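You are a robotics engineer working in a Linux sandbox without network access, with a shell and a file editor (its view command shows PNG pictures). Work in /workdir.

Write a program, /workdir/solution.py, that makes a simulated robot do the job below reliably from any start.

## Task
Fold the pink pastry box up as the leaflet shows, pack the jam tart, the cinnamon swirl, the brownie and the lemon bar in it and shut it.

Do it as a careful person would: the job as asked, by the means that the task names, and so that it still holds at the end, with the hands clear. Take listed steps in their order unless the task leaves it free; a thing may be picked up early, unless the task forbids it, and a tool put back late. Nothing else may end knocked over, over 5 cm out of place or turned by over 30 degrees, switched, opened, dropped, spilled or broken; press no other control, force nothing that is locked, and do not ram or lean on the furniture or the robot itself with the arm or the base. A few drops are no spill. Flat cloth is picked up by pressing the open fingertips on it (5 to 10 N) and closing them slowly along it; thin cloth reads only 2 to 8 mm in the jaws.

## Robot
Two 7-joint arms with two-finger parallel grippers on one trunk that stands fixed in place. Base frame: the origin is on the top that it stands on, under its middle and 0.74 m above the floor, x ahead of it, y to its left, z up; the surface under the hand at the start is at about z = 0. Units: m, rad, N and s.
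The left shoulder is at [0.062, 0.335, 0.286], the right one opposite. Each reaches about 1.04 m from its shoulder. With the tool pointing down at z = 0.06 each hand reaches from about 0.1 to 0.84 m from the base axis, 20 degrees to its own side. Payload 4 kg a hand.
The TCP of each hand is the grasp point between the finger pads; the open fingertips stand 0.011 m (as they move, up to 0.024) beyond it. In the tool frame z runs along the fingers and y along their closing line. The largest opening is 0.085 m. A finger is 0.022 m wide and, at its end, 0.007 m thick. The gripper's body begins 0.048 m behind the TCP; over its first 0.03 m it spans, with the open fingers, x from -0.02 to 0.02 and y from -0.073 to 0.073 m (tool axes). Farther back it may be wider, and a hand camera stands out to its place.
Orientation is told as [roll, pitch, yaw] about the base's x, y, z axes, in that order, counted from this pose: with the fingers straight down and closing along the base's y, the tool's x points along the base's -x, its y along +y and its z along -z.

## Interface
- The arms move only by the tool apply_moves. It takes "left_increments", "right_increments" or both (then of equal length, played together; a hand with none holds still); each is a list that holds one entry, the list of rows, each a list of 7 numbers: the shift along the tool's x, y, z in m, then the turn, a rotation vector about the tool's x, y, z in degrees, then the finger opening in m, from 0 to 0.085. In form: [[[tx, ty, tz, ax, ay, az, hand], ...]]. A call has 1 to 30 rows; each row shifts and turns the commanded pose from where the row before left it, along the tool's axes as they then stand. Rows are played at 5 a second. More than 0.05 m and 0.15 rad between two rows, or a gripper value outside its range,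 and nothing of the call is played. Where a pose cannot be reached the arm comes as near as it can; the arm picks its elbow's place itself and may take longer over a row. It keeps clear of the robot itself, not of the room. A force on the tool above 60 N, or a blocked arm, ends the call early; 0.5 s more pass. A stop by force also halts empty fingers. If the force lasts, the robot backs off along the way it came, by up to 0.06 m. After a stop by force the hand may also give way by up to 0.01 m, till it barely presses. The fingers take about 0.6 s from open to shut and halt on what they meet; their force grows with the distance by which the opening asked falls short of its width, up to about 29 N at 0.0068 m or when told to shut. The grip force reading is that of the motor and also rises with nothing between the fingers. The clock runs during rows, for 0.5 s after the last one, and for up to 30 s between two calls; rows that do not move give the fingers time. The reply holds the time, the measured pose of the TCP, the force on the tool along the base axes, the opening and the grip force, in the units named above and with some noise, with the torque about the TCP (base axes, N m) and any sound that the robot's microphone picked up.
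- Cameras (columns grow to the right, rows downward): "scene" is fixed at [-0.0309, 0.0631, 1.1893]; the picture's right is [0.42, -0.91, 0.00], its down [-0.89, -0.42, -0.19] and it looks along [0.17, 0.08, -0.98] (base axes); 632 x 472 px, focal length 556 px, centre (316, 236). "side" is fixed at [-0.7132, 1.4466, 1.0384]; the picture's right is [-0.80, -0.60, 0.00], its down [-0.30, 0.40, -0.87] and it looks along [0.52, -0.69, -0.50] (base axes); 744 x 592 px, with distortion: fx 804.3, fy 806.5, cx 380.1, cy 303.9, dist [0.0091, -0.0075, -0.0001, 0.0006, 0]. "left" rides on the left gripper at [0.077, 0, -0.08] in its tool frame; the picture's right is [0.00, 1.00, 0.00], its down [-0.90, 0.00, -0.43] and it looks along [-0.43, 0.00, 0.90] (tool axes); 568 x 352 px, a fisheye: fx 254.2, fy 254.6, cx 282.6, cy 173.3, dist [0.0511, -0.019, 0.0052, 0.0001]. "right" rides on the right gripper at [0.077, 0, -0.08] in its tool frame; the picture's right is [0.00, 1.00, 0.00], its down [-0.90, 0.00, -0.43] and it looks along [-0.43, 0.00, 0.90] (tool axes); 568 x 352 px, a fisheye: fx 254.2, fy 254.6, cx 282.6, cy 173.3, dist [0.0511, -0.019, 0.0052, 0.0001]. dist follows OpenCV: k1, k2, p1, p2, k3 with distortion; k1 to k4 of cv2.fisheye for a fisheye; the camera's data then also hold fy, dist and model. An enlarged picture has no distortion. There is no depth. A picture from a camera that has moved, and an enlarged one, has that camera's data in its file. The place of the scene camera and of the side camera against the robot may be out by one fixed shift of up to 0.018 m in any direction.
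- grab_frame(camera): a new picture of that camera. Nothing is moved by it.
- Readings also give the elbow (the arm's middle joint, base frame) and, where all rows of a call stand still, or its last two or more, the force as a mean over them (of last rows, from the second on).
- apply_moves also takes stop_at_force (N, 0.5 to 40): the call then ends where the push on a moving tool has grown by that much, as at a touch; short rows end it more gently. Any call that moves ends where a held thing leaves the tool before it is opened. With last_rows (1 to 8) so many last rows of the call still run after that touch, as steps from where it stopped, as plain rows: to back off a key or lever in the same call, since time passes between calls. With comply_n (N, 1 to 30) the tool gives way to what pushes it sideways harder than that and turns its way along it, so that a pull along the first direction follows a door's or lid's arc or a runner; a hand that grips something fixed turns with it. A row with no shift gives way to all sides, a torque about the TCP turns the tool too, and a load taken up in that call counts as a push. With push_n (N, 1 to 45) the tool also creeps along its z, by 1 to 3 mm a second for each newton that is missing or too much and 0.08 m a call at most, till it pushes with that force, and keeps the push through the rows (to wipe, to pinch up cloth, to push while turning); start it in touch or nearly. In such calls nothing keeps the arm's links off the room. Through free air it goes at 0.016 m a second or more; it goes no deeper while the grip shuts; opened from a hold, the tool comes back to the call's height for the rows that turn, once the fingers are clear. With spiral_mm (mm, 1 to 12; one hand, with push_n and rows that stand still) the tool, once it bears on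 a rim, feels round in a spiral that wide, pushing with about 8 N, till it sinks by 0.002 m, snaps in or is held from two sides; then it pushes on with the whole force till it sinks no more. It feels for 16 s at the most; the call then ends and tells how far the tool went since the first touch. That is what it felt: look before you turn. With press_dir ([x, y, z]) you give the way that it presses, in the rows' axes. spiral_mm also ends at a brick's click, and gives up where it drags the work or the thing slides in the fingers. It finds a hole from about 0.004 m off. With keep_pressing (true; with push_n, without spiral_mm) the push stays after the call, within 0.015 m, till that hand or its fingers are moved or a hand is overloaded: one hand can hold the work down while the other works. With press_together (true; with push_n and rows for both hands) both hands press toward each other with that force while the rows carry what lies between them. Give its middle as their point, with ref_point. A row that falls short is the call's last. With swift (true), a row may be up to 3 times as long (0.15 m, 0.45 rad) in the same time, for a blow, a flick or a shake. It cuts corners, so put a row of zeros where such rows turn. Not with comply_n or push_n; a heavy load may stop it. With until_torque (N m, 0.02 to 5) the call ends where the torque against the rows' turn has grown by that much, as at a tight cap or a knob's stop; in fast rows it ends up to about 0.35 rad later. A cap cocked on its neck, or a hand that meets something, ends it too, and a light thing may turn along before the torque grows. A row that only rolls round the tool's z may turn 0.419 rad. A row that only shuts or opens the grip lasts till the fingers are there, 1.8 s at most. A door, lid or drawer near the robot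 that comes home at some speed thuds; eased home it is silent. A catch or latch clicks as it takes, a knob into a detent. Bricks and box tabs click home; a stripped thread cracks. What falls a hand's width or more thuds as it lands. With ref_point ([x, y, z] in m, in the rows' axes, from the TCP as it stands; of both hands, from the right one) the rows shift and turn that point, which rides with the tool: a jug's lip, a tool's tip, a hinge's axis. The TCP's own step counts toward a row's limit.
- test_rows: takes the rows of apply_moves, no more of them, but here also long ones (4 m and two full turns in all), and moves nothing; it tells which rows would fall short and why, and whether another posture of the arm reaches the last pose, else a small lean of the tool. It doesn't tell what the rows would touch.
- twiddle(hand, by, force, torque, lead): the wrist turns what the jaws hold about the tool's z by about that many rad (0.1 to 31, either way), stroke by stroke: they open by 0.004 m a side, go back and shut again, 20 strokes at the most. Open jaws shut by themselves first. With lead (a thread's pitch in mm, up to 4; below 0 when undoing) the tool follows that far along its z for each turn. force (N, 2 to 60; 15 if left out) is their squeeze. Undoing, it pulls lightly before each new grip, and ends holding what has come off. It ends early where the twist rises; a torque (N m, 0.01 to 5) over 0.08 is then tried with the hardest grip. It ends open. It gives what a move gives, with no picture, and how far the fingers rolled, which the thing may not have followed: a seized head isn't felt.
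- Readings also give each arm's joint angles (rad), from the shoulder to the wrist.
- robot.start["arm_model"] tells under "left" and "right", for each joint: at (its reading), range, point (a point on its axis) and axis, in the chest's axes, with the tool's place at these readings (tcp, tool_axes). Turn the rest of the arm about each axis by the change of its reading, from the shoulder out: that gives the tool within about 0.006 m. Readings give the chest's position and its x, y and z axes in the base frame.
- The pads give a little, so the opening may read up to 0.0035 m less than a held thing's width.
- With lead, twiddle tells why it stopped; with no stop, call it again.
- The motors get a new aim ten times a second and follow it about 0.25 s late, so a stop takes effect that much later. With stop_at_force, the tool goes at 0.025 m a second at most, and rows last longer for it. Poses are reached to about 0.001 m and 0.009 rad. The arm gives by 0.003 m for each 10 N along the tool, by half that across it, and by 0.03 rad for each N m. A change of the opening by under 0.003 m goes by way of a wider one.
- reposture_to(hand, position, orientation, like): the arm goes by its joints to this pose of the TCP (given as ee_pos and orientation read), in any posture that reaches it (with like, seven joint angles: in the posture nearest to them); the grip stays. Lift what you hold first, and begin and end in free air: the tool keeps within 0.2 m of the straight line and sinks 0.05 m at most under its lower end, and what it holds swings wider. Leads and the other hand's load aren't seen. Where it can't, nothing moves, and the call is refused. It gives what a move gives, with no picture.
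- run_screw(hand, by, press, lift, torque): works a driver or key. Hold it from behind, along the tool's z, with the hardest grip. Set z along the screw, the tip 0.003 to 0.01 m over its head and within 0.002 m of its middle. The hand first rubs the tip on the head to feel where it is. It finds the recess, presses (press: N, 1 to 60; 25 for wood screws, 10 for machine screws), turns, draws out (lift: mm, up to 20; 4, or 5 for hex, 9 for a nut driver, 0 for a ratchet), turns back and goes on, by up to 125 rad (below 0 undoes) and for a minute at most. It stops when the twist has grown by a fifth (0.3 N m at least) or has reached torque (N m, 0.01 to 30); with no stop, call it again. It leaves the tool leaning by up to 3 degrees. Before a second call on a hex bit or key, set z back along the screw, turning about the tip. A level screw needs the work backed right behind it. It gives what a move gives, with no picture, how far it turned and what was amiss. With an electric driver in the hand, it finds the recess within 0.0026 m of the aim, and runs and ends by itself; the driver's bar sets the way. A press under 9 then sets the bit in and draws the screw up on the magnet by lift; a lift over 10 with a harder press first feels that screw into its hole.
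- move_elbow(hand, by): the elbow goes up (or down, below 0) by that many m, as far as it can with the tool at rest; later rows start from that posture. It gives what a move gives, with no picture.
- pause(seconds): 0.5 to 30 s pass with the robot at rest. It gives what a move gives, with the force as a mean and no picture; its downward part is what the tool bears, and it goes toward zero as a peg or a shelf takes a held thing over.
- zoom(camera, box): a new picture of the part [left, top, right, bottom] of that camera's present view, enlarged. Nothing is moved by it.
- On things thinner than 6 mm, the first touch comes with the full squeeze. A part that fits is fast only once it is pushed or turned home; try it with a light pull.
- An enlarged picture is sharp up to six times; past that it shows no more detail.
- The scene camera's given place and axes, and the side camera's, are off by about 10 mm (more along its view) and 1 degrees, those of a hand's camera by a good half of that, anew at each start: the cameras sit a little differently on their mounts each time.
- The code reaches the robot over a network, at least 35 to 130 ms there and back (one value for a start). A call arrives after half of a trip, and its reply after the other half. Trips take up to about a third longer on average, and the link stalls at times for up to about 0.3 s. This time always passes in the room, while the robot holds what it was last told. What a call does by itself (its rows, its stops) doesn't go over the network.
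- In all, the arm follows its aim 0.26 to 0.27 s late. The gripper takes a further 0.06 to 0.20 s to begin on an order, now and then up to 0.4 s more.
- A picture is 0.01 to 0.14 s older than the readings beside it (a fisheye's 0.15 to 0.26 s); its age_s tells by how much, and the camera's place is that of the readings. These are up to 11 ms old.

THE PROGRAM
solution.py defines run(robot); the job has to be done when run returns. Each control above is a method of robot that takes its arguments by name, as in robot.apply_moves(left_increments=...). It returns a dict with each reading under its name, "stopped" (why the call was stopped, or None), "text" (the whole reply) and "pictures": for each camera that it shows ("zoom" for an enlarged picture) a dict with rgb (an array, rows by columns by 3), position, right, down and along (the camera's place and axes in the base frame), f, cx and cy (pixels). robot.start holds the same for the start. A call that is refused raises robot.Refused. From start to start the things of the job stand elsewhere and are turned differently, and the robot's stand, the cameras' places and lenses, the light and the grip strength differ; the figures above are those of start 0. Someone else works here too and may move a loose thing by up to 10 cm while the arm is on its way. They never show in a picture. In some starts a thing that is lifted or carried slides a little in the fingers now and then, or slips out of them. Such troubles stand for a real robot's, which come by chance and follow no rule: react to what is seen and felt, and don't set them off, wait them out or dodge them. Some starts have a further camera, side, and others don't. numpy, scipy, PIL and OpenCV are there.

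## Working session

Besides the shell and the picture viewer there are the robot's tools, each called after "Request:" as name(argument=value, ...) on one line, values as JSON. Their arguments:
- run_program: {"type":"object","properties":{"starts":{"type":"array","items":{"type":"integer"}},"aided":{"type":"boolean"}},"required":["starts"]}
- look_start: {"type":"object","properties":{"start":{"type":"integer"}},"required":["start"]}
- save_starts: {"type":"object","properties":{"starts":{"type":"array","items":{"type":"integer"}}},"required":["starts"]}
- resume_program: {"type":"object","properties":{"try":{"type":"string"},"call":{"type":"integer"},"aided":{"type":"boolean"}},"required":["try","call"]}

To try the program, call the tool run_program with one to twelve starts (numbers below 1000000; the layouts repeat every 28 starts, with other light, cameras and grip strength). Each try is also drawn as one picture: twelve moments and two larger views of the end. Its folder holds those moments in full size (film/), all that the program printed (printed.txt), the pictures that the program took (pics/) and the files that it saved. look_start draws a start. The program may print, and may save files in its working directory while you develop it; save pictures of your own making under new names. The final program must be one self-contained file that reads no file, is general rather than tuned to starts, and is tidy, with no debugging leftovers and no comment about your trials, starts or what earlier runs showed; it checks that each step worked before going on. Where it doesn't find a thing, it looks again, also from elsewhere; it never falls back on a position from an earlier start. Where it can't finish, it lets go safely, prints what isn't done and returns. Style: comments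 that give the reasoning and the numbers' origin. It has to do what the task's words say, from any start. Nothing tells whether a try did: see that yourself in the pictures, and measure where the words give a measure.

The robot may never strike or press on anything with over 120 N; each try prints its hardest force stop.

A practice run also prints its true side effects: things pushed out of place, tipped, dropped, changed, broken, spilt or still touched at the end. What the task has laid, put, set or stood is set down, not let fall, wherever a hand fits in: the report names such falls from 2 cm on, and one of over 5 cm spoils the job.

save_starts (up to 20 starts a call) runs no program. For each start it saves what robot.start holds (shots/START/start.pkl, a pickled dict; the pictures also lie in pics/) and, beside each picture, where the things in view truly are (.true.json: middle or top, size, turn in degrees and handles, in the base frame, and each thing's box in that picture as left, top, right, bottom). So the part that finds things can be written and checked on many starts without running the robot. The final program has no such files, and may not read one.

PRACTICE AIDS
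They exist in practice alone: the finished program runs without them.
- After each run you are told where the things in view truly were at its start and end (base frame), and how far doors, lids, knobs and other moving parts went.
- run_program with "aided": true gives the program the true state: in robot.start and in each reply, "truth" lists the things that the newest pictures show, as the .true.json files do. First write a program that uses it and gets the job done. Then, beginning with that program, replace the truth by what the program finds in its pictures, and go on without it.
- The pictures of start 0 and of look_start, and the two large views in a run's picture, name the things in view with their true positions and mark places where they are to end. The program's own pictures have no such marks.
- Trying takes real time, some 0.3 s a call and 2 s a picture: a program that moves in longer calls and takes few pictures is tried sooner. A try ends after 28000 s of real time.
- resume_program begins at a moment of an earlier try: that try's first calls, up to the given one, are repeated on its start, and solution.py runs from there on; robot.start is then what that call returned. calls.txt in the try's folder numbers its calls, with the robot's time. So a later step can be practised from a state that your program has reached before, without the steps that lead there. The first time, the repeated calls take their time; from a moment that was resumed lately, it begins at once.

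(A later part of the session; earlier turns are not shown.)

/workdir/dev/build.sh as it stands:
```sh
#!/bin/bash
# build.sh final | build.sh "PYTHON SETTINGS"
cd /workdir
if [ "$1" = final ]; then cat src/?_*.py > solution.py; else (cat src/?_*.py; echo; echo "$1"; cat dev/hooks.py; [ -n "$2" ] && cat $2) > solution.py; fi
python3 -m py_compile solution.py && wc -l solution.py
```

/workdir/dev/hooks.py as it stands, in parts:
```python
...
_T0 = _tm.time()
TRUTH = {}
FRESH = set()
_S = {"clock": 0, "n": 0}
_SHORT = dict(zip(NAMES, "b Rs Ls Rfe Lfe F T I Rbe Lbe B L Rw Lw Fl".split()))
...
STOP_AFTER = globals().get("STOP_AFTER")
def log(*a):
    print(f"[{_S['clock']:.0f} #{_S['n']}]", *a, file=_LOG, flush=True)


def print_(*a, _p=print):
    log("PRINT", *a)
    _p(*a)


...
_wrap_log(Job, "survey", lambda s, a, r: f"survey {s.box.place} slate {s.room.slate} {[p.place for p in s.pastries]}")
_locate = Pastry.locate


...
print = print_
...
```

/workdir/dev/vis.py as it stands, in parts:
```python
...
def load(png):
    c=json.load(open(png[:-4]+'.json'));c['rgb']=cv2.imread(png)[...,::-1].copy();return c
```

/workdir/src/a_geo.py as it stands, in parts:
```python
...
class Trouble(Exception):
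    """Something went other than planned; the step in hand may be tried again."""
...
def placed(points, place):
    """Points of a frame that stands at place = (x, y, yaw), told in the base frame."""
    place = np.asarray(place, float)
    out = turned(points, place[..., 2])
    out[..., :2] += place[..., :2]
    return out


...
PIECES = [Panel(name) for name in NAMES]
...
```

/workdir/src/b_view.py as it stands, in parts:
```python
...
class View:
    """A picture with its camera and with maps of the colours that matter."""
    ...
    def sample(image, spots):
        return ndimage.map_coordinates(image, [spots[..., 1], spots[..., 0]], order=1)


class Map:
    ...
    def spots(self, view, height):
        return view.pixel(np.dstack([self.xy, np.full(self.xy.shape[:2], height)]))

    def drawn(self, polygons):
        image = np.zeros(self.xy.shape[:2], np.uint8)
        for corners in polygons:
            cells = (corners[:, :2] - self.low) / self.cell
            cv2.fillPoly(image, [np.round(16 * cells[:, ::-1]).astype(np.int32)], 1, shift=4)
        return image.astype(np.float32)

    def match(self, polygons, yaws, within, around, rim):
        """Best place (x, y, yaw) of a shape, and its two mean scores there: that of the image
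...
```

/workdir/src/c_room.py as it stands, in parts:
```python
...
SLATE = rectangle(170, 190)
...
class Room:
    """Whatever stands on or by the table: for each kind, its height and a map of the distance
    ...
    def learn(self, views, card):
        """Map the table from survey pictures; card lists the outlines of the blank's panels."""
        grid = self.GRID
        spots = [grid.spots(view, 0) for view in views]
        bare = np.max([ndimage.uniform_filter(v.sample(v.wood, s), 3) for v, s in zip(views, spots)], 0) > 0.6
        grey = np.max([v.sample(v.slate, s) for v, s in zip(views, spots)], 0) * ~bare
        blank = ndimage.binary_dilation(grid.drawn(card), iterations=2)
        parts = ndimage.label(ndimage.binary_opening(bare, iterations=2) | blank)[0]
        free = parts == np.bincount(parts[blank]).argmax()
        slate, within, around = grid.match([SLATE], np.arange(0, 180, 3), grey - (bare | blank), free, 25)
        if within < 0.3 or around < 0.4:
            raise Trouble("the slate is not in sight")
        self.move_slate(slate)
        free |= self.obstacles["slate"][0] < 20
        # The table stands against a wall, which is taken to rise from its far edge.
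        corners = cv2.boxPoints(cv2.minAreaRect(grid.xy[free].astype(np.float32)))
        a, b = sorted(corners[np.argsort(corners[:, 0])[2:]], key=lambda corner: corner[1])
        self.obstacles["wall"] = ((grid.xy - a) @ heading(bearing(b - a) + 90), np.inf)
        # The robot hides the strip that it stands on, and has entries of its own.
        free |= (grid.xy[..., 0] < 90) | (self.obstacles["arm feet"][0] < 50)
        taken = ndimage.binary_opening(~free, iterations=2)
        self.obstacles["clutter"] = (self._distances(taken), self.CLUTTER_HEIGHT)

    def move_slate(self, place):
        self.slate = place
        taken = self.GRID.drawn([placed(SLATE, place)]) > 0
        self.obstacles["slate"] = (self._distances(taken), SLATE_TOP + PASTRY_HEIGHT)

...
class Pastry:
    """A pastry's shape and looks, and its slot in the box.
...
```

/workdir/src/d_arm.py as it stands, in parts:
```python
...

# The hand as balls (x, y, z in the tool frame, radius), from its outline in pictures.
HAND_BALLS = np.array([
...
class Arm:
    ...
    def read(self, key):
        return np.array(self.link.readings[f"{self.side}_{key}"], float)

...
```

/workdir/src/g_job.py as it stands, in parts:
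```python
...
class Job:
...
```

View /tmp/v.png

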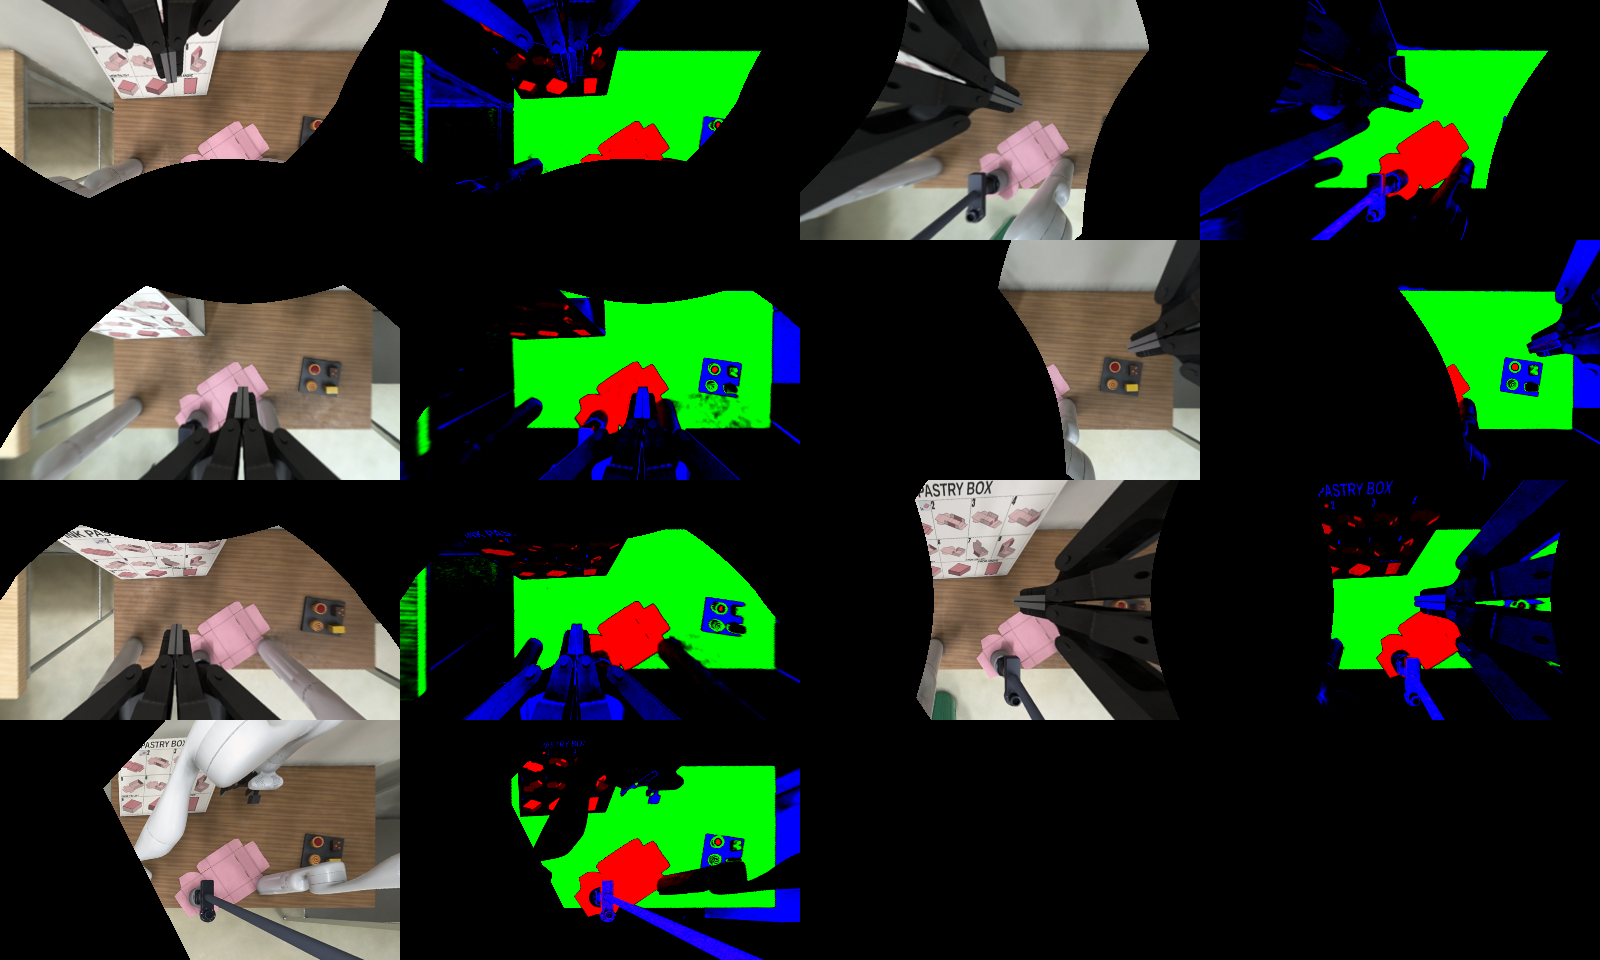

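```bash
cd /workdir && python3 - <<'EOF'
s=open('src/c_room.py').read()
old=s[s.index("        slate, within, around = grid.match([SLATE]"):s.index("        a, b = sorted(corners")]
new='''        corners = cv2.boxPoints(cv2.minAreaRect(grid.xy[free].astype(np.float32)))
        grey *= grid.drawn([corners])   # the floor is grey too
        slate, within, around = grid.match([SLATE], np.arange(0, 180, 3), (grey - (bare | blank)) / 2, free, 25)
        if within < 0.1 or around < 0.5:
            raise Trouble("the slate is not in sight")
        self.move_slate(slate)
        free |= self.obstacles["slate"][0] < 20
        # The table stands against a wall, which is taken to rise from its far edge.
'''
s=s.replace(old,new)
open('src/c_room.py','w').write(s)
EOF
python3 /tmp/t2.py
```

```text
0 [ 1.7  0.4 -0.2] 5.9870452880859375 6
 slate [ 260 -195   87] [('serving slate', array([ 259., -195.,    4.]), -94.0)] 9.73722243309021
   brownie True [ 309 -160   90] [ 308. -158.   17.] -86.0
   lemon bar True [ 305 -242    6] [ 303. -241.   17.] -174.0
   cinnamon swirl True [ 215 -232    0] [ 212. -233.   17.] -54.0
   jam tart True [ 215 -148    0] [ 214. -149.   17.] -94.0
11.22161340713501
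right side [114.7 145.4 -83.2] [334.7 105.4 -83.2] 12 0.08338522911071777
1 [ 0.4 -0.  -0.6] 5.602998733520508 6
 slate [ 215 -610  171] [('serving slate', array([ 216., -604.,    4.]), 172.0)] 9.208727836608887
   brownie True [ 248 -659    0] [ 248. -656.   17.] 180.0
   lemon bar True [ 166 -643   90] [ 166. -646.   17.] 92.0
   cinnamon swirl True [ 184 -551    0] [ 180. -555.   17.] -148.0
   jam tart True [ 258 -571    0] [ 264. -563.   17.] 172.0
10.552552461624146
there is no place on the table where the arms can do it
2 [ 0.2 -0.8  0.1] 5.489171266555786 6
 slate [ 210 -650   93] [('serving slate', array([ 214., -646.,    4.]), -85.0)] 9.1699378490448
   brownie True [ 253 -603  108] [ 256. -602.   17.] -77.0
   lemon bar True [ 265 -687    6] [ 266. -684.   17.] -165.0
   cinnamon swirl True [ 175 -689    0] [ 174. -692.   17.] -45.0
   jam tart True [ 163 -607    0] [ 162. -609.   17.] -85.0
10.508527040481567
right side [ 302.2 -317.8  -96.9] [ 322.2 -277.8  -96.9] 3 0.06925630569458008
3 [-1.   2.6  0.1] 5.649331331253052 6
 slate [ 315 -235   48] [('serving slate', array([ 318., -234.,    4.]), -134.0)] 9.249713659286499
   brownie True [ 380 -236   54] [ 378. -237.   17.] -126.0
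   lemon bar True [ 322 -298  144] [ 322. -298.   17.] 146.0
   cinnamon swirl True [ 258 -230    0] [ 257. -234.   17.] -94.0
   jam tart True [ 314 -172    0] [ 312. -170.   17.] -134.0
10.615591764450073
there is no place on the table where the arms can do it
```

View /tmp/v.png

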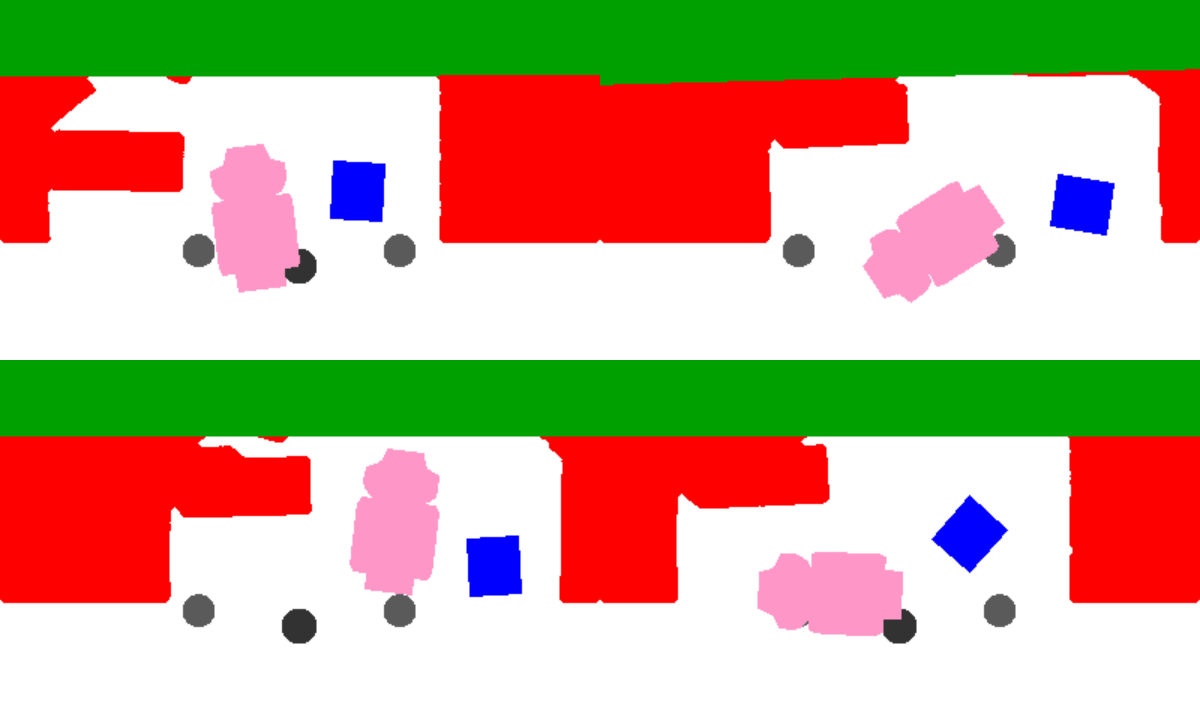

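```bash
cd /workdir && cat > /tmp/t4.py <<'EOF'
import pickle,sys,time,glob,json
exec("".join(open(f).read() for f in sorted(glob.glob('src/?_*.py'))))
np.set_printoptions(precision=0,suppress=True,linewidth=200)
print(glob.glob('shots/1/**',recursive=True))
f=glob.glob('shots/1/**/*scene.true.json',recursive=True)[0]
d=json.load(open(f))
for t in (d if isinstance(d,list) else d['things']):
    if 'box ' not in t['name']: print({k:v for k,v in t.items() if k!='box'})
EOF
python3 /tmp/t4.py
```

```text
['shots/1/', 'shots/1/start.pkl', 'shots/1/pics', 'shots/1/pics/000_scene.png', 'shots/1/pics/000_left.json', 'shots/1/pics/000_left.png', 'shots/1/pics/000_side.true.json', 'shots/1/pics/000_scene.json', 'shots/1/pics/000_scene.true.json', 'shots/1/pics/000_right.true.json', 'shots/1/pics/000_right.png', 'shots/1/pics/000_left.true.json', 'shots/1/pics/000_side.json', 'shots/1/pics/000_right.json', 'shots/1/pics/000_side.png']
{'name': 'pink pastry box', 'centre': [0.118, -0.16, 0.001], 'size': [0.162, 0.134, 0.002], 'yaw': 34.0, 'tilt': 0, 'foot_top_z': [0.0, 0.002]}
{'name': 'jam tart', 'centre': [0.264, -0.563, 0.017], 'size': [0.051, 0.051, 0.018], 'yaw': 172.0, 'tilt': 0, 'foot_top_z': [0.008, 0.026]}
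{'name': 'cinnamon swirl', 'centre': [0.18, -0.555, 0.017], 'size': [0.05, 0.05, 0.018], 'yaw': -148.0, 'tilt': 0, 'foot_top_z': [0.008, 0.027]}
{'name': 'brownie', 'centre': [0.248, -0.656, 0.017], 'size': [0.05, 0.04, 0.018], 'yaw': 180.0, 'tilt': 0, 'foot_top_z': [0.008, 0.026]}
{'name': 'lemon bar', 'centre': [0.166, -0.646, 0.017], 'size': [0.054, 0.034, 0.018], 'yaw': 92.0, 'tilt': 0, 'foot_top_z': [0.008, 0.026]}
{'name': 'serving slate', 'centre': [0.216, -0.604, 0.004], 'size': [0.17, 0.19, 0.008], 'yaw': 172.0, 'tilt': 0, 'foot_top_z': [0.0, 0.008]}
```

```bash
cd /workdir && cat > dev/rooms.py <<'EOF'
# approximate rooms of all layouts from the start pictures, for offline planning
import pickle,sys,time,glob,json
exec("".join(open(f).read() for f in sorted(glob.glob('src/?_*.py'))))
np.set_printoptions(precision=0,suppress=True,linewidth=200)
out={};tops=[]
G=Room.GRID
for s in range(28):
    st=pickle.load(open(f'shots/{s}/start.pkl','rb'))
    th={}
    for f in glob.glob(f'shots/{s}/pics/*.true.json'):
        d=json.load(open(f))
        for t in (d if isinstance(d,list) else d['things']): th[t['name']]=t
    pl=lambda n: np.array([th[n]['centre'][0]*1000,th[n]['centre'][1]*1000,th[n]['yaw']])
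    V=[View(p) for p in st['pictures'].values()]
    bare=np.max([ndimage.uniform_filter(v.sample(v.wood,G.spots(v,0)),3) for v in V],0)>.6
    blank=ndimage.binary_dilation(G.drawn([placed(p.corners,pl('pink pastry box')) for p in PIECES]+[placed(SLATE,pl('serving slate'))]),iterations=5)
    parts=ndimage.label(ndimage.binary_opening(bare,iterations=2)|blank)[0]
    free=parts==np.bincount(parts[blank]).argmax()
    out[s]=dict(free=free,box=pl('pink pastry box'),slate=pl('serving slate'),pastries={n:pl(n) for n in ('brownie','lemon bar','jam tart','cinnamon swirl')})
    im=np.dstack([free*255]*3).astype('u1')[::-1,::-1][40:200].copy();cv2.putText(im,str(s),(5,20),0,.7,(0,0,255),2);tops.append(im)
pickle.dump(out,open('dev/rooms0.pkl','wb'))
cv2.imwrite('/tmp/v.png',np.vstack([np.hstack(tops[i:i+4]) for i in range(0,28,4)]))
EOF
python3 dev/rooms.py
```

```text
Traceback (most recent call last):
  File "/workdir/dev/rooms.py", line 16, in <module>
    blank=ndimage.binary_dilation(G.drawn([placed(p.corners,pl('pink pastry box')) for p in PIECES]+[placed(SLATE,pl('serving slate'))]),iterations=5)
                                                                                                                  ~~^^^^^^^^^^^^^^^^^
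  File "/workdir/dev/rooms.py", line 13, in <lambda>
    pl=lambda n: np.array([th[n]['centre'][0]*1000,th[n]['centre'][1]*1000,th[n]['yaw']])
                           ~~^^^
KeyError: 'serving slate'
```

View /tmp/v.png

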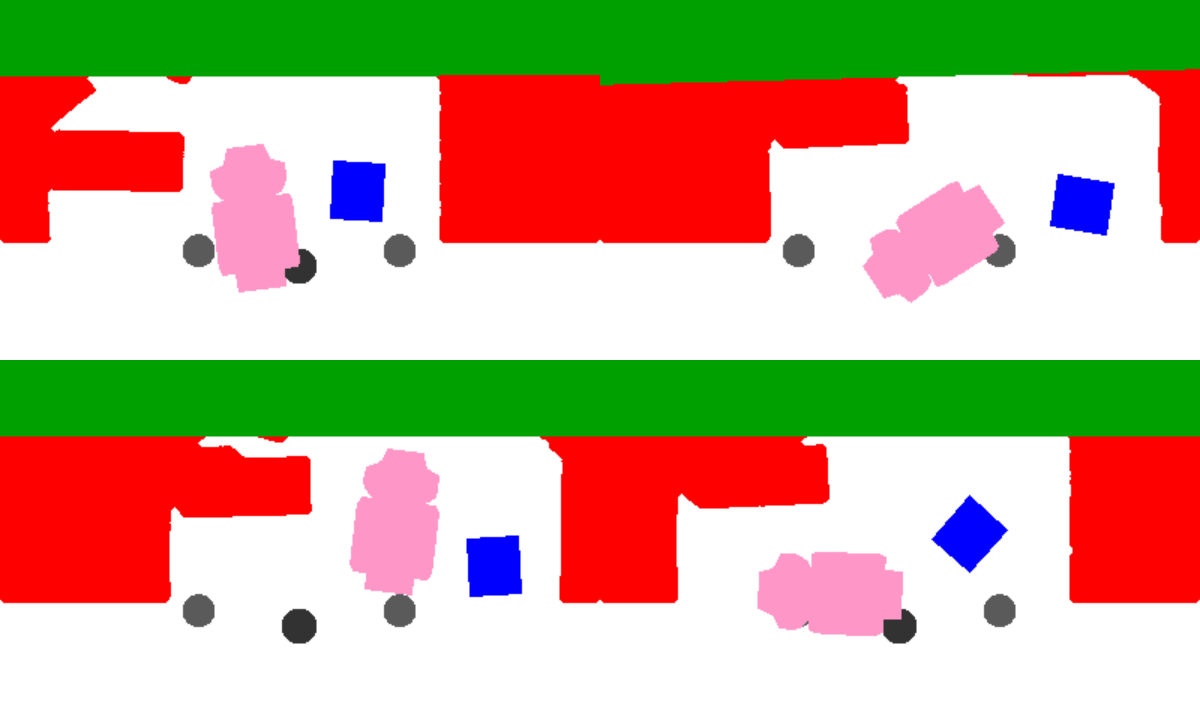

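```bash
cd /workdir && rm dev/rooms.py && python3 - <<'EOF'
s=open('dev/hooks.py').read()
s=s.replace('''_locate = Pastry.locate
''','''_survey = Job.survey


def survey(self):
    _survey(self)
    _pk.dump(dict(obstacles={k: (v[0].astype("f4"), v[1]) for k, v in self.room.obstacles.items()}, slate=self.room.slate, box=self.box.place,
                  pastries=[p.place for p in self.pastries], truth=dict(TRUTH), poses=[a.pose for a in self.arms]), open("room.pkl", "wb"))
    if STOP_AFTER == "survey":
        raise GiveUp


Job.survey = survey
_locate = Pastry.locate
''')
open('dev/hooks.py','w').write(s)
EOF
dev/build.sh "USE_TRUTH=2.5"
```

```text
1691 solution.py
```

Request:
run_program(starts=[4,0,2,7], aided=true)

```text
start 4: the program crashed; ended at 29 s after 14 calls; force stops 0; side effects: none; picture: runs/036_start4/film.png
truly, at the start (base frame, m): pink pastry box middle [0.197, 0.054, 0.001], turned -91.0 degrees; jam tart middle [0.215, -0.234, 0.017], turned -68.0 degrees; pink pastry box inside top [0.198, 0.054, 0.002], turned -91.0 degrees; cinnamon swirl middle [0.25, -0.31, 0.017], turned -28.0 degrees; brownie middle [0.302, -0.2, 0.017], turned -60.0 degrees; lemon bar middle [0.336, -0.276, 0.017], turned -148.0 degrees; pink pastry box right lid wing middle [0.384, -0.047, 0.001], turned to 0.0 degrees (shut 90.0, open 0.0); pink pastry box right back ear middle [0.289, -0.055, 0.001], turned to 0.0 degrees (shut 90.0, open 0.0); pink pastry box lid middle [0.382, 0.051, 0.001], turned to 0.0 degrees (shut 90.0, open 0.0); pink pastry box back wall middle [0.291, 0.053, 0.001], turned to -0.0 degrees (shut 90.0, open 0.0); pink pastry box lid flap middle [0.468, 0.05, 0.001], turned to 0.0 degrees (shut 90.0, open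 0.0); pink pastry box right side middle [0.196, -0.054, 0.001], turned to -0.0 degrees (shut 90.0, open 0.0); pink pastry box left lid wing middle [0.386, 0.15, 0.001], turned to 0.0 degrees (shut 90.0, open 0.0); serving slate middle [0.275, -0.254, 0.004], turned -68.0 degrees; pink pastry box left back ear middle [0.292, 0.16, 0.001], turned to 0.0 degrees (shut 90.0, open 0.0); pink pastry box right front ear middle [0.102, -0.053, 0.001], turned to -0.0 degrees (shut 90.0, open 0.0)
truly, at the end (base frame, m): pink pastry box middle [0.197, 0.054, 0.001], turned -91.0 degrees; jam tart middle [0.215, -0.234, 0.017], turned -68.0 degrees; pink pastry box inside top [0.198, 0.054, 0.002], turned -91.0 degrees; cinnamon swirl middle [0.25, -0.31, 0.017], turned -28.0 degrees; brownie middle [0.302, -0.2, 0.017], turned -60.0 degrees; lemon bar middle [0.336, -0.276, 0.017], turned -148.0 degrees; pink pastry box left back ear middle [0.292, 0.16, 0.001], turned to 0.0 degrees (shut 90.0, open 0.0); pink pastry box left lid wing middle [0.386, 0.15, 0.001], turned to 0.0 degrees (shut 90.0, open 0.0); pink pastry box back wall middle [0.291, 0.053, 0.001], turned to -0.0 degrees (shut 90.0, open 0.0); pink pastry box left side middle [0.198, 0.162, 0.001], turned to -0.0 degrees (shut 90.0, open 0.0); pink pastry box lid middle [0.382, 0.051, 0.001], turned to 0.0 degrees (shut 90.0, open 0.0); serving slate middle [0.275, -0.254, 0.004], turned -68.0 degrees; pink pastry box lid flap middle [0.468, 0.05, 0.001], turned to 0.0 degrees (shut 90.0, open 0.0); pink pastry box left front ear middle [0.104, 0.163, 0.001], turned to -0.0 degrees (shut 90.0, open 0.0); pink pastry box right back ear middle [0.289, -0.055, 0.001], turned to 0.0 degrees (shut 90.0, open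 0.0); pink pastry box right lid wing middle [0.384, -0.047, 0.001], turned to 0.0 degrees (shut 90.0, open 0.0)
truly, parts that move: pink pastry box right lid wing turns from 90 (shut) to 0 (open) degrees: 0 at the start, 0 to 0 on the way, 0 at the end; pink pastry box right back ear turns from 90 (shut) to 0 (open) degrees: 0 at the start, 0 to 0 on the way, 0 at the end; pink pastry box lid turns from 90 (shut) to 0 (open) degrees: 0 at the start, 0 to 0 on the way, 0 at the end; pink pastry box back wall turns from 90 (shut) to 0 (open) degrees: -0 at the start, -0 to -0 on the way, -0 at the end; pink pastry box lid flap turns from 90 (shut) to 0 (open) degrees: 0 at the start, 0 to 0 on the way, 0 at the end; pink pastry box right side turns from 90 (shut) to 0 (open) degrees: -0 at the start, -0 to -0 on the way, -0 at the end; pink pastry box left lid wing turns from 90 (shut) to 0 (open) degrees: 0 at the start, 0 to 0 on the way, 0 at the end; pink pastry box left back ear turns from 90 (shut) to 0 (open) degrees: 0 at the start, 0 to 0 on the way, 0 at the end
Traceback (most recent call last):
  File "solution.py", line 1684, in run
    job.run()
    ~~~~~~~^^
  File "solution.py", line 1500, in run
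    self.survey()
    ~~~~~~~~~~~^^
  File "solution.py", line 1640, in survey
    _survey(self)
    ~~~~~~~^^^^^^
  File "solution.py", line 1620, in new
    r = old(self, *a, **k)
  File "solution.py", line 1332, in survey
    pastry.locate(pictures, self.room.slate, 100, SLATE_TOP, cell=2)
    ~~~~~~~~~~~~~^^^^^^^^^^^^^^^^^^^^^^^^^^^^^^^^^^^^^^^^^^^^^^^^^^^
  File "solution.py", line 1657, in locate
    log("  locate", self.name, r, "err", e, "true", tp, t["centre"][2], t["tilt"])
    ~~~^^^^^^^^^^^^^^^^^^^^^^^^^^^^^^^^^^^^^^^^^^^^^^^^^^^^^^^^^^^^^^^^^^^^^^^^^^^
  File "solution.py", line 1531, in log
    print(f"[{_S['clock']:.0f} #{_S['n']}]", *a, file=_LOG, flush=True)
    ~~~~~^^^^^^^^^^^^^^^^^^^^^^^^^^^^^^^^^^^^^^^^^^^^^^^^^^^^^^^^^^^^^^
TypeError: print_() got an unexpected keyword argument 'file'

During handling of the above exception, another exception occurred:

Traceback (most recent call last):
  File "solution.py", line 1686, in run
    log(_tb.format_exc())
    ~~~^^^^^^^^^^^^^^^^^^
  File "solution.py", line 1531, in log
    print(f"[{_S['clock']:.0f} #{_S['n']}]", *a, file=_LOG, flush=True)
    ~~~~~^^^^^^^^^^^^^^^^^^^^^^^^^^^^^^^^^^^^^^^^^^^^^^^^^^^^^^^^^^^^^^
TypeError: print_() got an unexpected keyword argument 'file'

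start 0: the program crashed; ended at 30 s after 14 calls; force stops 0; side effects: none; picture: runs/036_start0/film.png
truly, at the start (base frame, m): pink pastry box middle [0.113, 0.145, 0.001], turned -83.0 degrees; jam tart middle [0.214, -0.149, 0.017], turned -94.0 degrees; pink pastry box inside top [0.114, 0.145, 0.002], turned -83.0 degrees; cinnamon swirl middle [0.212, -0.233, 0.017], turned -54.0 degrees; brownie middle [0.308, -0.158, 0.017], turned -86.0 degrees; lemon bar middle [0.303, -0.241, 0.017], turned -174.0 degrees; pink pastry box lid flap middle [0.382, 0.177, 0.001], turned to -0.0 degrees (shut 90.0, open 0.0); pink pastry box right lid wing middle [0.312, 0.07, 0.001], turned to 0.0 degrees (shut 90.0, open 0.0); serving slate middle [0.259, -0.195, 0.004], turned -94.0 degrees; pink pastry box lid middle [0.297, 0.167, 0.001], turned to -0.0 degrees (shut 90.0, open 0.0); pink pastry box right back ear middle [0.219, 0.049, 0.001], turned to 0.0 degrees (shut 90.0, open 0.0)
truly, at the end (base frame, m): pink pastry box middle [0.113, 0.145, 0.001], turned -83.0 degrees; jam tart middle [0.214, -0.149, 0.017], turned -94.0 degrees; pink pastry box inside top [0.114, 0.145, 0.002], turned -83.0 degrees; cinnamon swirl middle [0.212, -0.233, 0.017], turned -54.0 degrees; brownie middle [0.308, -0.158, 0.017], turned -86.0 degrees; lemon bar middle [0.303, -0.241, 0.017], turned -174.0 degrees; pink pastry box lid middle [0.297, 0.167, 0.001], turned to -0.0 degrees (shut 90.0, open 0.0); pink pastry box right lid wing middle [0.312, 0.07, 0.001], turned to 0.0 degrees (shut 90.0, open 0.0); pink pastry box lid flap middle [0.382, 0.177, 0.001], turned to -0.0 degrees (shut 90.0, open 0.0); pink pastry box back wall middle [0.207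, 0.156, 0.001], turned to -0.0 degrees (shut 90.0, open 0.0); pink pastry box left lid wing middle [0.288, 0.265, 0.001], turned to 0.0 degrees (shut 90.0, open 0.0); pink pastry box right back ear middle [0.219, 0.049, 0.001], turned to 0.0 degrees (shut 90.0, open 0.0); pink pastry box left back ear middle [0.193, 0.263, 0.001], turned to 0.0 degrees (shut 90.0, open 0.0); pink pastry box right side middle [0.126, 0.038, 0.001], turned to -0.0 degrees (shut 90.0, open 0.0); serving slate middle [0.259, -0.195, 0.004], turned -94.0 degrees; pink pastry box left side middle [0.1, 0.252, 0.001], turned to -0.0 degrees (shut 90.0, open 0.0)
truly, parts that move: pink pastry box lid flap turns from 90 (shut) to 0 (open) degrees: -0 at the start, -0 to -0 on the way, -0 at the end; pink pastry box right lid wing turns from 90 (shut) to 0 (open) degrees: 0 at the start, 0 to 0 on the way, 0 at the end; pink pastry box lid turns from 90 (shut) to 0 (open) degrees: -0 at the start, -0 to -0 on the way, -0 at the end; pink pastry box right back ear turns from 90 (shut) to 0 (open) degrees: 0 at the start, 0 to 0 on the way, 0 at the end; pink pastry box back wall turns from 90 (shut) to 0 (open) degrees: -0 at the start, -0 to -0 on the way, -0 at the end; pink pastry box right side turns from 90 (shut) to 0 (open) degrees: -0 at the start, -0 to -0 on the way, -0 at the end; pink pastry box left lid wing turns from 90 (shut) to 0 (open) degrees: 0 at the start, 0 to 0 on the way, 0 at the end; pink pastry box left back ear turns from 90 (shut) to 0 (open) degrees: 0 at the start, 0 to 0 on the way, 0 at the end
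Traceback (most recent call last):
  File "solution.py", line 1684, in run
    job.run()
    ~~~~~~~^^
  File "solution.py", line 1500, in run
    self.survey()
    ~~~~~~~~~~~^^
  File "solution.py", line 1640, in survey
    _survey(self)
    ~~~~~~~^^^^^^
  File "solution.py", line 1620, in new
    r = old(self, *a, **k)
  File "solution.py", line 1332, in survey
    pastry.locate(pictures, self.room.slate, 100, SLATE_TOP, cell=2)
    ~~~~~~~~~~~~~^^^^^^^^^^^^^^^^^^^^^^^^^^^^^^^^^^^^^^^^^^^^^^^^^^^
  File "solution.py", line 1657, in locate
    log("  locate", self.name, r, "err", e, "true", tp, t["centre"][2], t["tilt"])
    ~~~^^^^^^^^^^^^^^^^^^^^^^^^^^^^^^^^^^^^^^^^^^^^^^^^^^^^^^^^^^^^^^^^^^^^^^^^^^^
  File "solution.py", line 1531, in log
    print(f"[{_S['clock']:.0f} #{_S['n']}]", *a, file=_LOG, flush=True)
    ~~~~~^^^^^^^^^^^^^^^^^^^^^^^^^^^^^^^^^^^^^^^^^^^^^^^^^^^^^^^^^^^^^^
TypeError: print_() got an unexpected keyword argument 'file'

During handling of the above exception, another exception occurred:

Traceback (most recent call last):
  File "solution.py", line 1686, in run
    log(_tb.format_exc())
    ~~~^^^^^^^^^^^^^^^^^^
  File "solution.py", line 1531, in log
    print(f"[{_S['clock']:.0f} #{_S['n']}]", *a, file=_LOG, flush=True)
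    ~~~~~^^^^^^^^^^^^^^^^^^^^^^^^^^^^^^^^^^^^^^^^^^^^^^^^^^^^^^^^^^^^^^
TypeError: print_() got an unexpected keyword argument 'file'

start 2: the program crashed; ended at 29 s after 14 calls; force stops 0; side effects: none; picture: runs/036_start2/film.png
truly, at the start (base frame, m): pink pastry box middle [0.302, -0.317, 0.001], turned -97.0 degrees; jam tart middle [0.162, -0.609, 0.017], turned -85.0 degrees; pink pastry box inside top [0.303, -0.317, 0.002], turned -97.0 degrees; cinnamon swirl middle [0.174, -0.692, 0.017], turned -45.0 degrees; brownie middle [0.256, -0.602, 0.017], turned -77.0 degrees; lemon bar middle [0.266, -0.684, 0.017], turned -165.0 degrees; pastry box leaflet middle [0.472, 0.173, 0.133], turned -88.0 degrees; pink pastry box left side middle [0.314, -0.21, 0.001], turned to -0.0 degrees (shut 90.0, open 0.0); pink pastry box left back ear middle [0.407, -0.221, 0.001], turned to 0.0 degrees (shut 90.0, open 0.0); pink pastry box left front ear middle [0.221, -0.199, 0.001], turned to -0.0 degrees (shut 90.0, open 0.0); pink pastry box left lid wing middle [0.5, -0.242, 0.001], turned to 0.0 degrees (shut 90.0, open 0.0); serving slate middle [0.214, -0.646, 0.004], turned -85.0 degrees; pink pastry box back wall middle [0.395, -0.328, 0.001], turned to -0.0 degrees (shut 90.0, open 0.0); pink pastry box front wall middle [0.208, -0.306, 0.001], turned to -0.0 degrees (shut 90.0, open 0.0); pink pastry box lid middle [0.485, -0.339, 0.001], turned to 0.0 degrees (shut 90.0, open 0.0); pink pastry box wall top middle [0.179, -0.303, 0.001], turned to -0.0 degrees (shut 90.0, open 0.0)
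truly, at the end (base frame, m): pink pastry box middle [0.302, -0.317, 0.001], turned -97.0 degrees; jam tart middle [0.162, -0.609, 0.017], turned -85.0 degrees; pink pastry box inside top [0.303, -0.317, 0.002], turned -97.0 degrees; cinnamon swirl middle [0.174, -0.692, 0.017], turned -45.0 degrees; brownie middle [0.256, -0.602, 0.017], turned -77.0 degrees; lemon bar middle [0.266, -0.684, 0.017], turned -165.0 degrees; pastry box leaflet middle [0.472, 0.173, 0.133], turned -88.0 degrees; pink pastry box right side middle [0.289, -0.424, 0.001], turned to -0.0 degrees (shut 90.0, open 0.0); pink pastry box right front ear middle [0.196, -0.413, 0.001], turned to -0.0 degrees (shut 90.0, open 0.0); pink pastry box right back ear middle [0.382, -0.435, 0.001], turned to 0.0 degrees (shut 90.0, open 0.0); pink pastry box front wall middle [0.208, -0.306, 0.001], turned to -0.0 degrees (shut 90.0, open 0.0); pink pastry box back wall middle [0.395, -0.328, 0.001], turned to -0.0 degrees (shut 90.0, open 0.0); pink pastry box wall top middle [0.179, -0.303, 0.001], turned to -0.0 degrees (shut 90.0, open 0.0); pink pastry box inner wall middle [0.15, -0.299, 0.001], turned to -0.0 degrees (shut 90.0, open 0.0); pink pastry box right lid wing middle [0.477, -0.437, 0.001], turned to 0.0 degrees (shut 90.0, open 0.0); pink pastry box left side middle [0.314, -0.21, 0.001], turned to -0.0 degrees (shut 90.0, open 0.0)
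truly, parts that move: pink pastry box left side turns from 90 (shut) to 0 (open) degrees: -0 at the start, -0 to -0 on the way, -0 at the end; pink pastry box left back ear turns from 90 (shut) to 0 (open) degrees: 0 at the start, 0 to 0 on the way, 0 at the end; pink pastry box left front ear turns from 90 (shut) to 0 (open) degrees: -0 at the start, -0 to -0 on the way, -0 at the end; pink pastry box left lid wing turns from 90 (shut) to 0 (open) degrees: 0 at the start, 0 to 0 on the way, 0 at the end; pink pastry box back wall turns from 90 (shut) to 0 (open) degrees: -0 at the start, -0 to -0 on the way, -0 at the end; pink pastry box front wall turns from 90 (shut) to 0 (open) degrees: -0 at the start, -0 to -0 on the way, -0 at the end; pink pastry box lid turns from 90 (shut) to 0 (open) degrees: 0 at the start, 0 to 0 on the way, 0 at the end; pink pastry box wall top turns from 90 (shut) to 0 (open) degrees: -0 at the start, -0 to -0 on the way, -0 at the end
Traceback (most recent call last):
  File "solution.py", line 1684, in run
    job.run()
    ~~~~~~~^^
  File "solution.py", line 1500, in run
    self.survey()
    ~~~~~~~~~~~^^
  File "solution.py", line 1640, in survey
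    _survey(self)
    ~~~~~~~^^^^^^
  File "solution.py", line 1620, in new
    r = old(self, *a, **k)
  File "solution.py", line 1332, in survey
    pastry.locate(pictures, self.room.slate, 100, SLATE_TOP, cell=2)
    ~~~~~~~~~~~~~^^^^^^^^^^^^^^^^^^^^^^^^^^^^^^^^^^^^^^^^^^^^^^^^^^^
  File "solution.py", line 1657, in locate
    log("  locate", self.name, r, "err", e, "true", tp, t["centre"][2], t["tilt"])
    ~~~^^^^^^^^^^^^^^^^^^^^^^^^^^^^^^^^^^^^^^^^^^^^^^^^^^^^^^^^^^^^^^^^^^^^^^^^^^^
  File "solution.py", line 1531, in log
    print(f"[{_S['clock']:.0f} #{_S['n']}]", *a, file=_LOG, flush=True)
    ~~~~~^^^^^^^^^^^^^^^^^^^^^^^^^^^^^^^^^^^^^^^^^^^^^^^^^^^^^^^^^^^^^^
TypeError: print_() got an unexpected keyword argument 'file'

During handling of the above exception, another exception occurred:

Traceback (most recent call last):
  File "solution.py", line 1686, in run
    log(_tb.format_exc())
    ~~~^^^^^^^^^^^^^^^^^^
  File "solution.py", line 1531, in log
    print(f"[{_S['clock']:.0f} #{_S['n']}]", *a, file=_LOG, flush=True)
    ~~~~~^^^^^^^^^^^^^^^^^^^^^^^^^^^^^^^^^^^^^^^^^^^^^^^^^^^^^^^^^^^^^^
TypeError: print_() got an unexpected keyword argument 'file'

start 7: the program crashed; ended at 29 s after 14 calls; force stops 0; side effects: none; picture: runs/036_start7/film.png
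truly, at the start (base frame, m): pink pastry box middle [0.222, 0.17, 0.001], turned -122.0 degrees; jam tart middle [0.288, -0.164, 0.017], turned -105.0 degrees; pink pastry box inside top [0.223, 0.17, 0.002], turned -122.0 degrees; cinnamon swirl middle [0.27, -0.246, 0.017], turned -65.0 degrees; brownie middle [0.378, -0.19, 0.017], turned -97.0 degrees; lemon bar middle [0.359, -0.271, 0.017], turned 175.0 degrees; pink pastry box left lid wing middle [0.433, 0.154, 0.001], turned to 0.0 degrees (shut 90.0, open 0.0); pink pastry box lid flap middle [0.452, 0.027, 0.001], turned to 0.0 degrees (shut 90.0, open 0.0); pink pastry box lid middle [0.378, 0.073, 0.001], turned to 0.0 degrees (shut 90.0, open 0.0); pink pastry box left back ear middle [0.358, 0.212, 0.001], turned to 0.0 degrees (shut 90.0, open 0.0); pink pastry box back wall middle [0.302, 0.12, 0.001], turned to -0.0 degrees (shut 90.0, open 0.0); pink pastry box right lid wing middle [0.33, -0.012, 0.001], turned to 0.0 degrees (shut 90.0, open 0.0); pink pastry box right back ear middle [0.244, 0.029, 0.001], turned to 0.0 degrees (shut 90.0, open 0.0); pink pastry box left side middle [0.279, 0.262, 0.001], turned to -0.0 degrees (shut 90.0, open 0.0); serving slate middle [0.323, -0.217, 0.004], turned -105.0 degrees; pink pastry box right side middle [0.165, 0.078, 0.001], turned to -0.0 degrees (shut 90.0, open 0.0)
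truly, at the end (base frame, m): pink pastry box middle [0.222, 0.17, 0.001], turned -122.0 degrees; jam tart middle [0.288, -0.164, 0.017], turned -105.0 degrees; pink pastry box inside top [0.223, 0.17, 0.002], turned -122.0 degrees; cinnamon swirl middle [0.27, -0.246, 0.017], turned -65.0 degrees; brownie middle [0.378, -0.19, 0.017], turned -97.0 degrees; lemon bar middle [0.359, -0.271, 0.017], turned 175.0 degrees; pink pastry box back wall middle [0.302, 0.12, 0.001], turned to -0.0 degrees (shut 90.0, open 0.0); pink pastry box left back ear middle [0.358, 0.212, 0.001], turned to 0.0 degrees (shut 90.0, open 0.0); pink pastry box lid middle [0.378, 0.073, 0.001], turned to 0.0 degrees (shut 90.0, open 0.0); pink pastry box left side middle [0.279, 0.262, 0.001], turned to -0.0 degrees (shut 90.0, open 0.0); pink pastry box right back ear middle [0.244, 0.029, 0.001], turned to 0.0 degrees (shut 90.0, open 0.0); pink pastry box left lid wing middle [0.433, 0.154, 0.001], turned to 0.0 degrees (shut 90.0, open 0.0); pink pastry box right side middle [0.165, 0.078, 0.001], turned to -0.0 degrees (shut 90.0, open 0.0); pink pastry box right lid wing middle [0.33, -0.012, 0.001], turned to 0.0 degrees (shut 90.0, open 0.0); pink pastry box front wall middle [0.142, 0.22, 0.001], turned to -0.0 degrees (shut 90.0, open 0.0); pink pastry box left front ear middle [0.199, 0.311, 0.001], turned to -0.0 degrees (shut 90.0, open 0.0)
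truly, parts that move: pink pastry box left lid wing turns from 90 (shut) to 0 (open) degrees: 0 at the start, 0 to 0 on the way, 0 at the end; pink pastry box lid flap turns from 90 (shut) to 0 (open) degrees: 0 at the start, 0 to 0 on the way, 0 at the end; pink pastry box lid turns from 90 (shut) to 0 (open) degrees: 0 at the start, 0 to 0 on the way, 0 at the end; pink pastry box left back ear turns from 90 (shut) to 0 (open) degrees: 0 at the start, 0 to 0 on the way, 0 at the end; pink pastry box back wall turns from 90 (shut) to 0 (open) degrees: -0 at the start, -0 to -0 on the way, -0 at the end; pink pastry box right lid wing turns from 90 (shut) to 0 (open) degrees: 0 at the start, 0 to 0 on the way, 0 at the end; pink pastry box right back ear turns from 90 (shut) to 0 (open) degrees: 0 at the start, 0 to 0 on the way, 0 at the end; pink pastry box left side turns from 90 (shut) to 0 (open) degrees: -0 at the start, -0 to -0 on the way, -0 at the end
Traceback (most recent call last):
  File "solution.py", line 1684, in run
    job.run()
    ~~~~~~~^^
  File "solution.py", line 1500, in run
    self.survey()
    ~~~~~~~~~~~^^
  File "solution.py", line 1640, in survey
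    _survey(self)
    ~~~~~~~^^^^^^
  File "solution.py", line 1620, in new
    r = old(self, *a, **k)
  File "solution.py", line 1332, in survey
    pastry.locate(pictures, self.room.slate, 100, SLATE_TOP, cell=2)
    ~~~~~~~~~~~~~^^^^^^^^^^^^^^^^^^^^^^^^^^^^^^^^^^^^^^^^^^^^^^^^^^^
  File "solution.py", line 1657, in locate
    log("  locate", self.name, r, "err", e, "true", tp, t["centre"][2], t["tilt"])
    ~~~^^^^^^^^^^^^^^^^^^^^^^^^^^^^^^^^^^^^^^^^^^^^^^^^^^^^^^^^^^^^^^^^^^^^^^^^^^^
  File "solution.py", line 1531, in log
    print(f"[{_S['clock']:.0f} #{_S['n']}]", *a, file=_LOG, flush=True)
    ~~~~~^^^^^^^^^^^^^^^^^^^^^^^^^^^^^^^^^^^^^^^^^^^^^^^^^^^^^^^^^^^^^^
TypeError: print_() got an unexpected keyword argument 'file'

During handling of the above exception, another exception occurred:

Traceback (most recent call last):
  File "solution.py", line 1686, in run
    log(_tb.format_exc())
    ~~~^^^^^^^^^^^^^^^^^^
  File "solution.py", line 1531, in log
    print(f"[{_S['clock']:.0f} #{_S['n']}]", *a, file=_LOG, flush=True)
    ~~~~~^^^^^^^^^^^^^^^^^^^^^^^^^^^^^^^^^^^^^^^^^^^^^^^^^^^^^^^^^^^^^^
TypeError: print_() got an unexpected keyword argument 'file'
```

```bash
cd /workdir && python3 - <<'EOF'
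s=open('dev/hooks.py').read()
s=s.replace('''    print(f"[{_S['clock']:.0f} #{_S['n']}]", *a, file=_LOG, flush=True)''','''    _print(f"[{_S['clock']:.0f} #{_S['n']}]", *a, file=_LOG, flush=True)''')
s=s.replace('TRUTH = {}\n','TRUTH = {}\n_print = print\n')
s=s.replace('''    log("PRINT", *a)
    _p(*a)''','''    log("PRINT", *a)''')
s=s.replace('''        log(_tb.format_exc())
        raise
''','''        log(_tb.format_exc())
        return
''')
open('dev/hooks.py','w').write(s)
EOF
cat > /tmp/t4.py <<'EOF'
import pickle,sys,time,glob,json
import numpy as np
for s in range(28):
    th={}
    for f in glob.glob(f'shots/{s}/pics/*.true.json'):
        d=json.load(open(f))
        for t in (d if isinstance(d,list) else d['things']): th[t['name']]=t
    o=[(k[:14],[int(1000*x) for x in v['centre']],[int(1000*x) for x in v['size']],v['yaw']) for k,v in th.items() if 'pink' not in k and k not in('brownie','lemon bar','jam tart','cinnamon swirl','serving slate')]
    print(s,o,[k for k in ('brownie','lemon bar','jam tart','cinnamon swirl','serving slate') if k not in th])
EOF
python3 /tmp/t4.py
```

```text
0 [] []
1 [('pastry box lea', [506, 181, 133], [420, 193, 265], -87.0)] []
2 [('pastry box lea', [472, 173, 133], [420, 193, 265], -88.0)] []
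3 [] []
4 [] []
5 [] []
6 [] []
7 [] []
8 [] ['serving slate']
9 [] []
10 [] []
11 [] []
12 [] []
13 [] ['serving slate']
14 [] []
15 [] []
16 [('pastry box lea', [484, 184, 133], [420, 193, 265], -83.0)] []
17 [] []
18 [] []
19 [] []
20 [] ['serving slate']
21 [('pastry box lea', [425, 236, 133], [420, 193, 265], -73.0)] []
22 [] ['serving slate']
23 [] []
24 [('pastry box lea', [359, 295, 133], [420, 193, 265], -89.0)] []
25 [('pastry box lea', [498, 184, 133], [420, 193, 265], -96.0)] []
26 [('pastry box lea', [440, 361, 133], [420, 193, 265], -83.0)] []
27 [] []
```

```bash
cd /workdir && cat > dev/rooms.py <<'EOF'
# approximate rooms of all layouts from the start pictures, for offline planning
import pickle,sys,time,glob,json
exec("".join(open(f).read() for f in sorted(glob.glob('src/?_*.py'))))
np.set_printoptions(precision=0,suppress=True,linewidth=200)
out={};tops=[]
G=Room.GRID
for s in range(28):
    st=pickle.load(open(f'shots/{s}/start.pkl','rb'))
    th={}
    for f in glob.glob(f'shots/{s}/pics/*.true.json'):
        d=json.load(open(f))
        for t in (d if isinstance(d,list) else d['things']): th[t['name']]=t
    pl=lambda n: np.array([th[n]['centre'][0]*1000,th[n]['centre'][1]*1000,th[n]['yaw']])
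    P={n:pl(n) for n in ('brownie','lemon bar','jam tart','cinnamon swirl')}
    slate=pl('serving slate') if 'serving slate' in th else np.append(np.mean(list(P.values()),0)[:2],P['jam tart'][2])
    V=[View(p) for p in st['pictures'].values()]
    bare=np.max([ndimage.uniform_filter(v.sample(v.wood,G.spots(v,0)),3) for v in V],0)>.6
    blank=ndimage.binary_dilation(G.drawn([placed(p.corners,pl('pink pastry box')) for p in PIECES]+[placed(SLATE,slate)]),iterations=5)
    parts=ndimage.label(ndimage.binary_opening(bare,iterations=2)|blank)[0]
    free=parts==np.bincount(parts[blank]).argmax()
    out[s]=dict(free=free,box=pl('pink pastry box'),slate=slate,pastries=P,leaflet=pl('pastry box leaflet') if 'pastry box leaflet' in th else None)
    im=np.dstack([free*255]*3).astype('u1')[::-1,::-1][40:200].copy();cv2.putText(im,str(s),(5,20),0,.7,(0,0,255),2);tops.append(im)
pickle.dump(out,open('dev/rooms0.pkl','wb'))
cv2.imwrite('/tmp/v.png',np.vstack([np.hstack(tops[i:i+4]) for i in range(0,28,4)]))
EOF
python3 dev/rooms.py && echo ok
```

```text
ok
```

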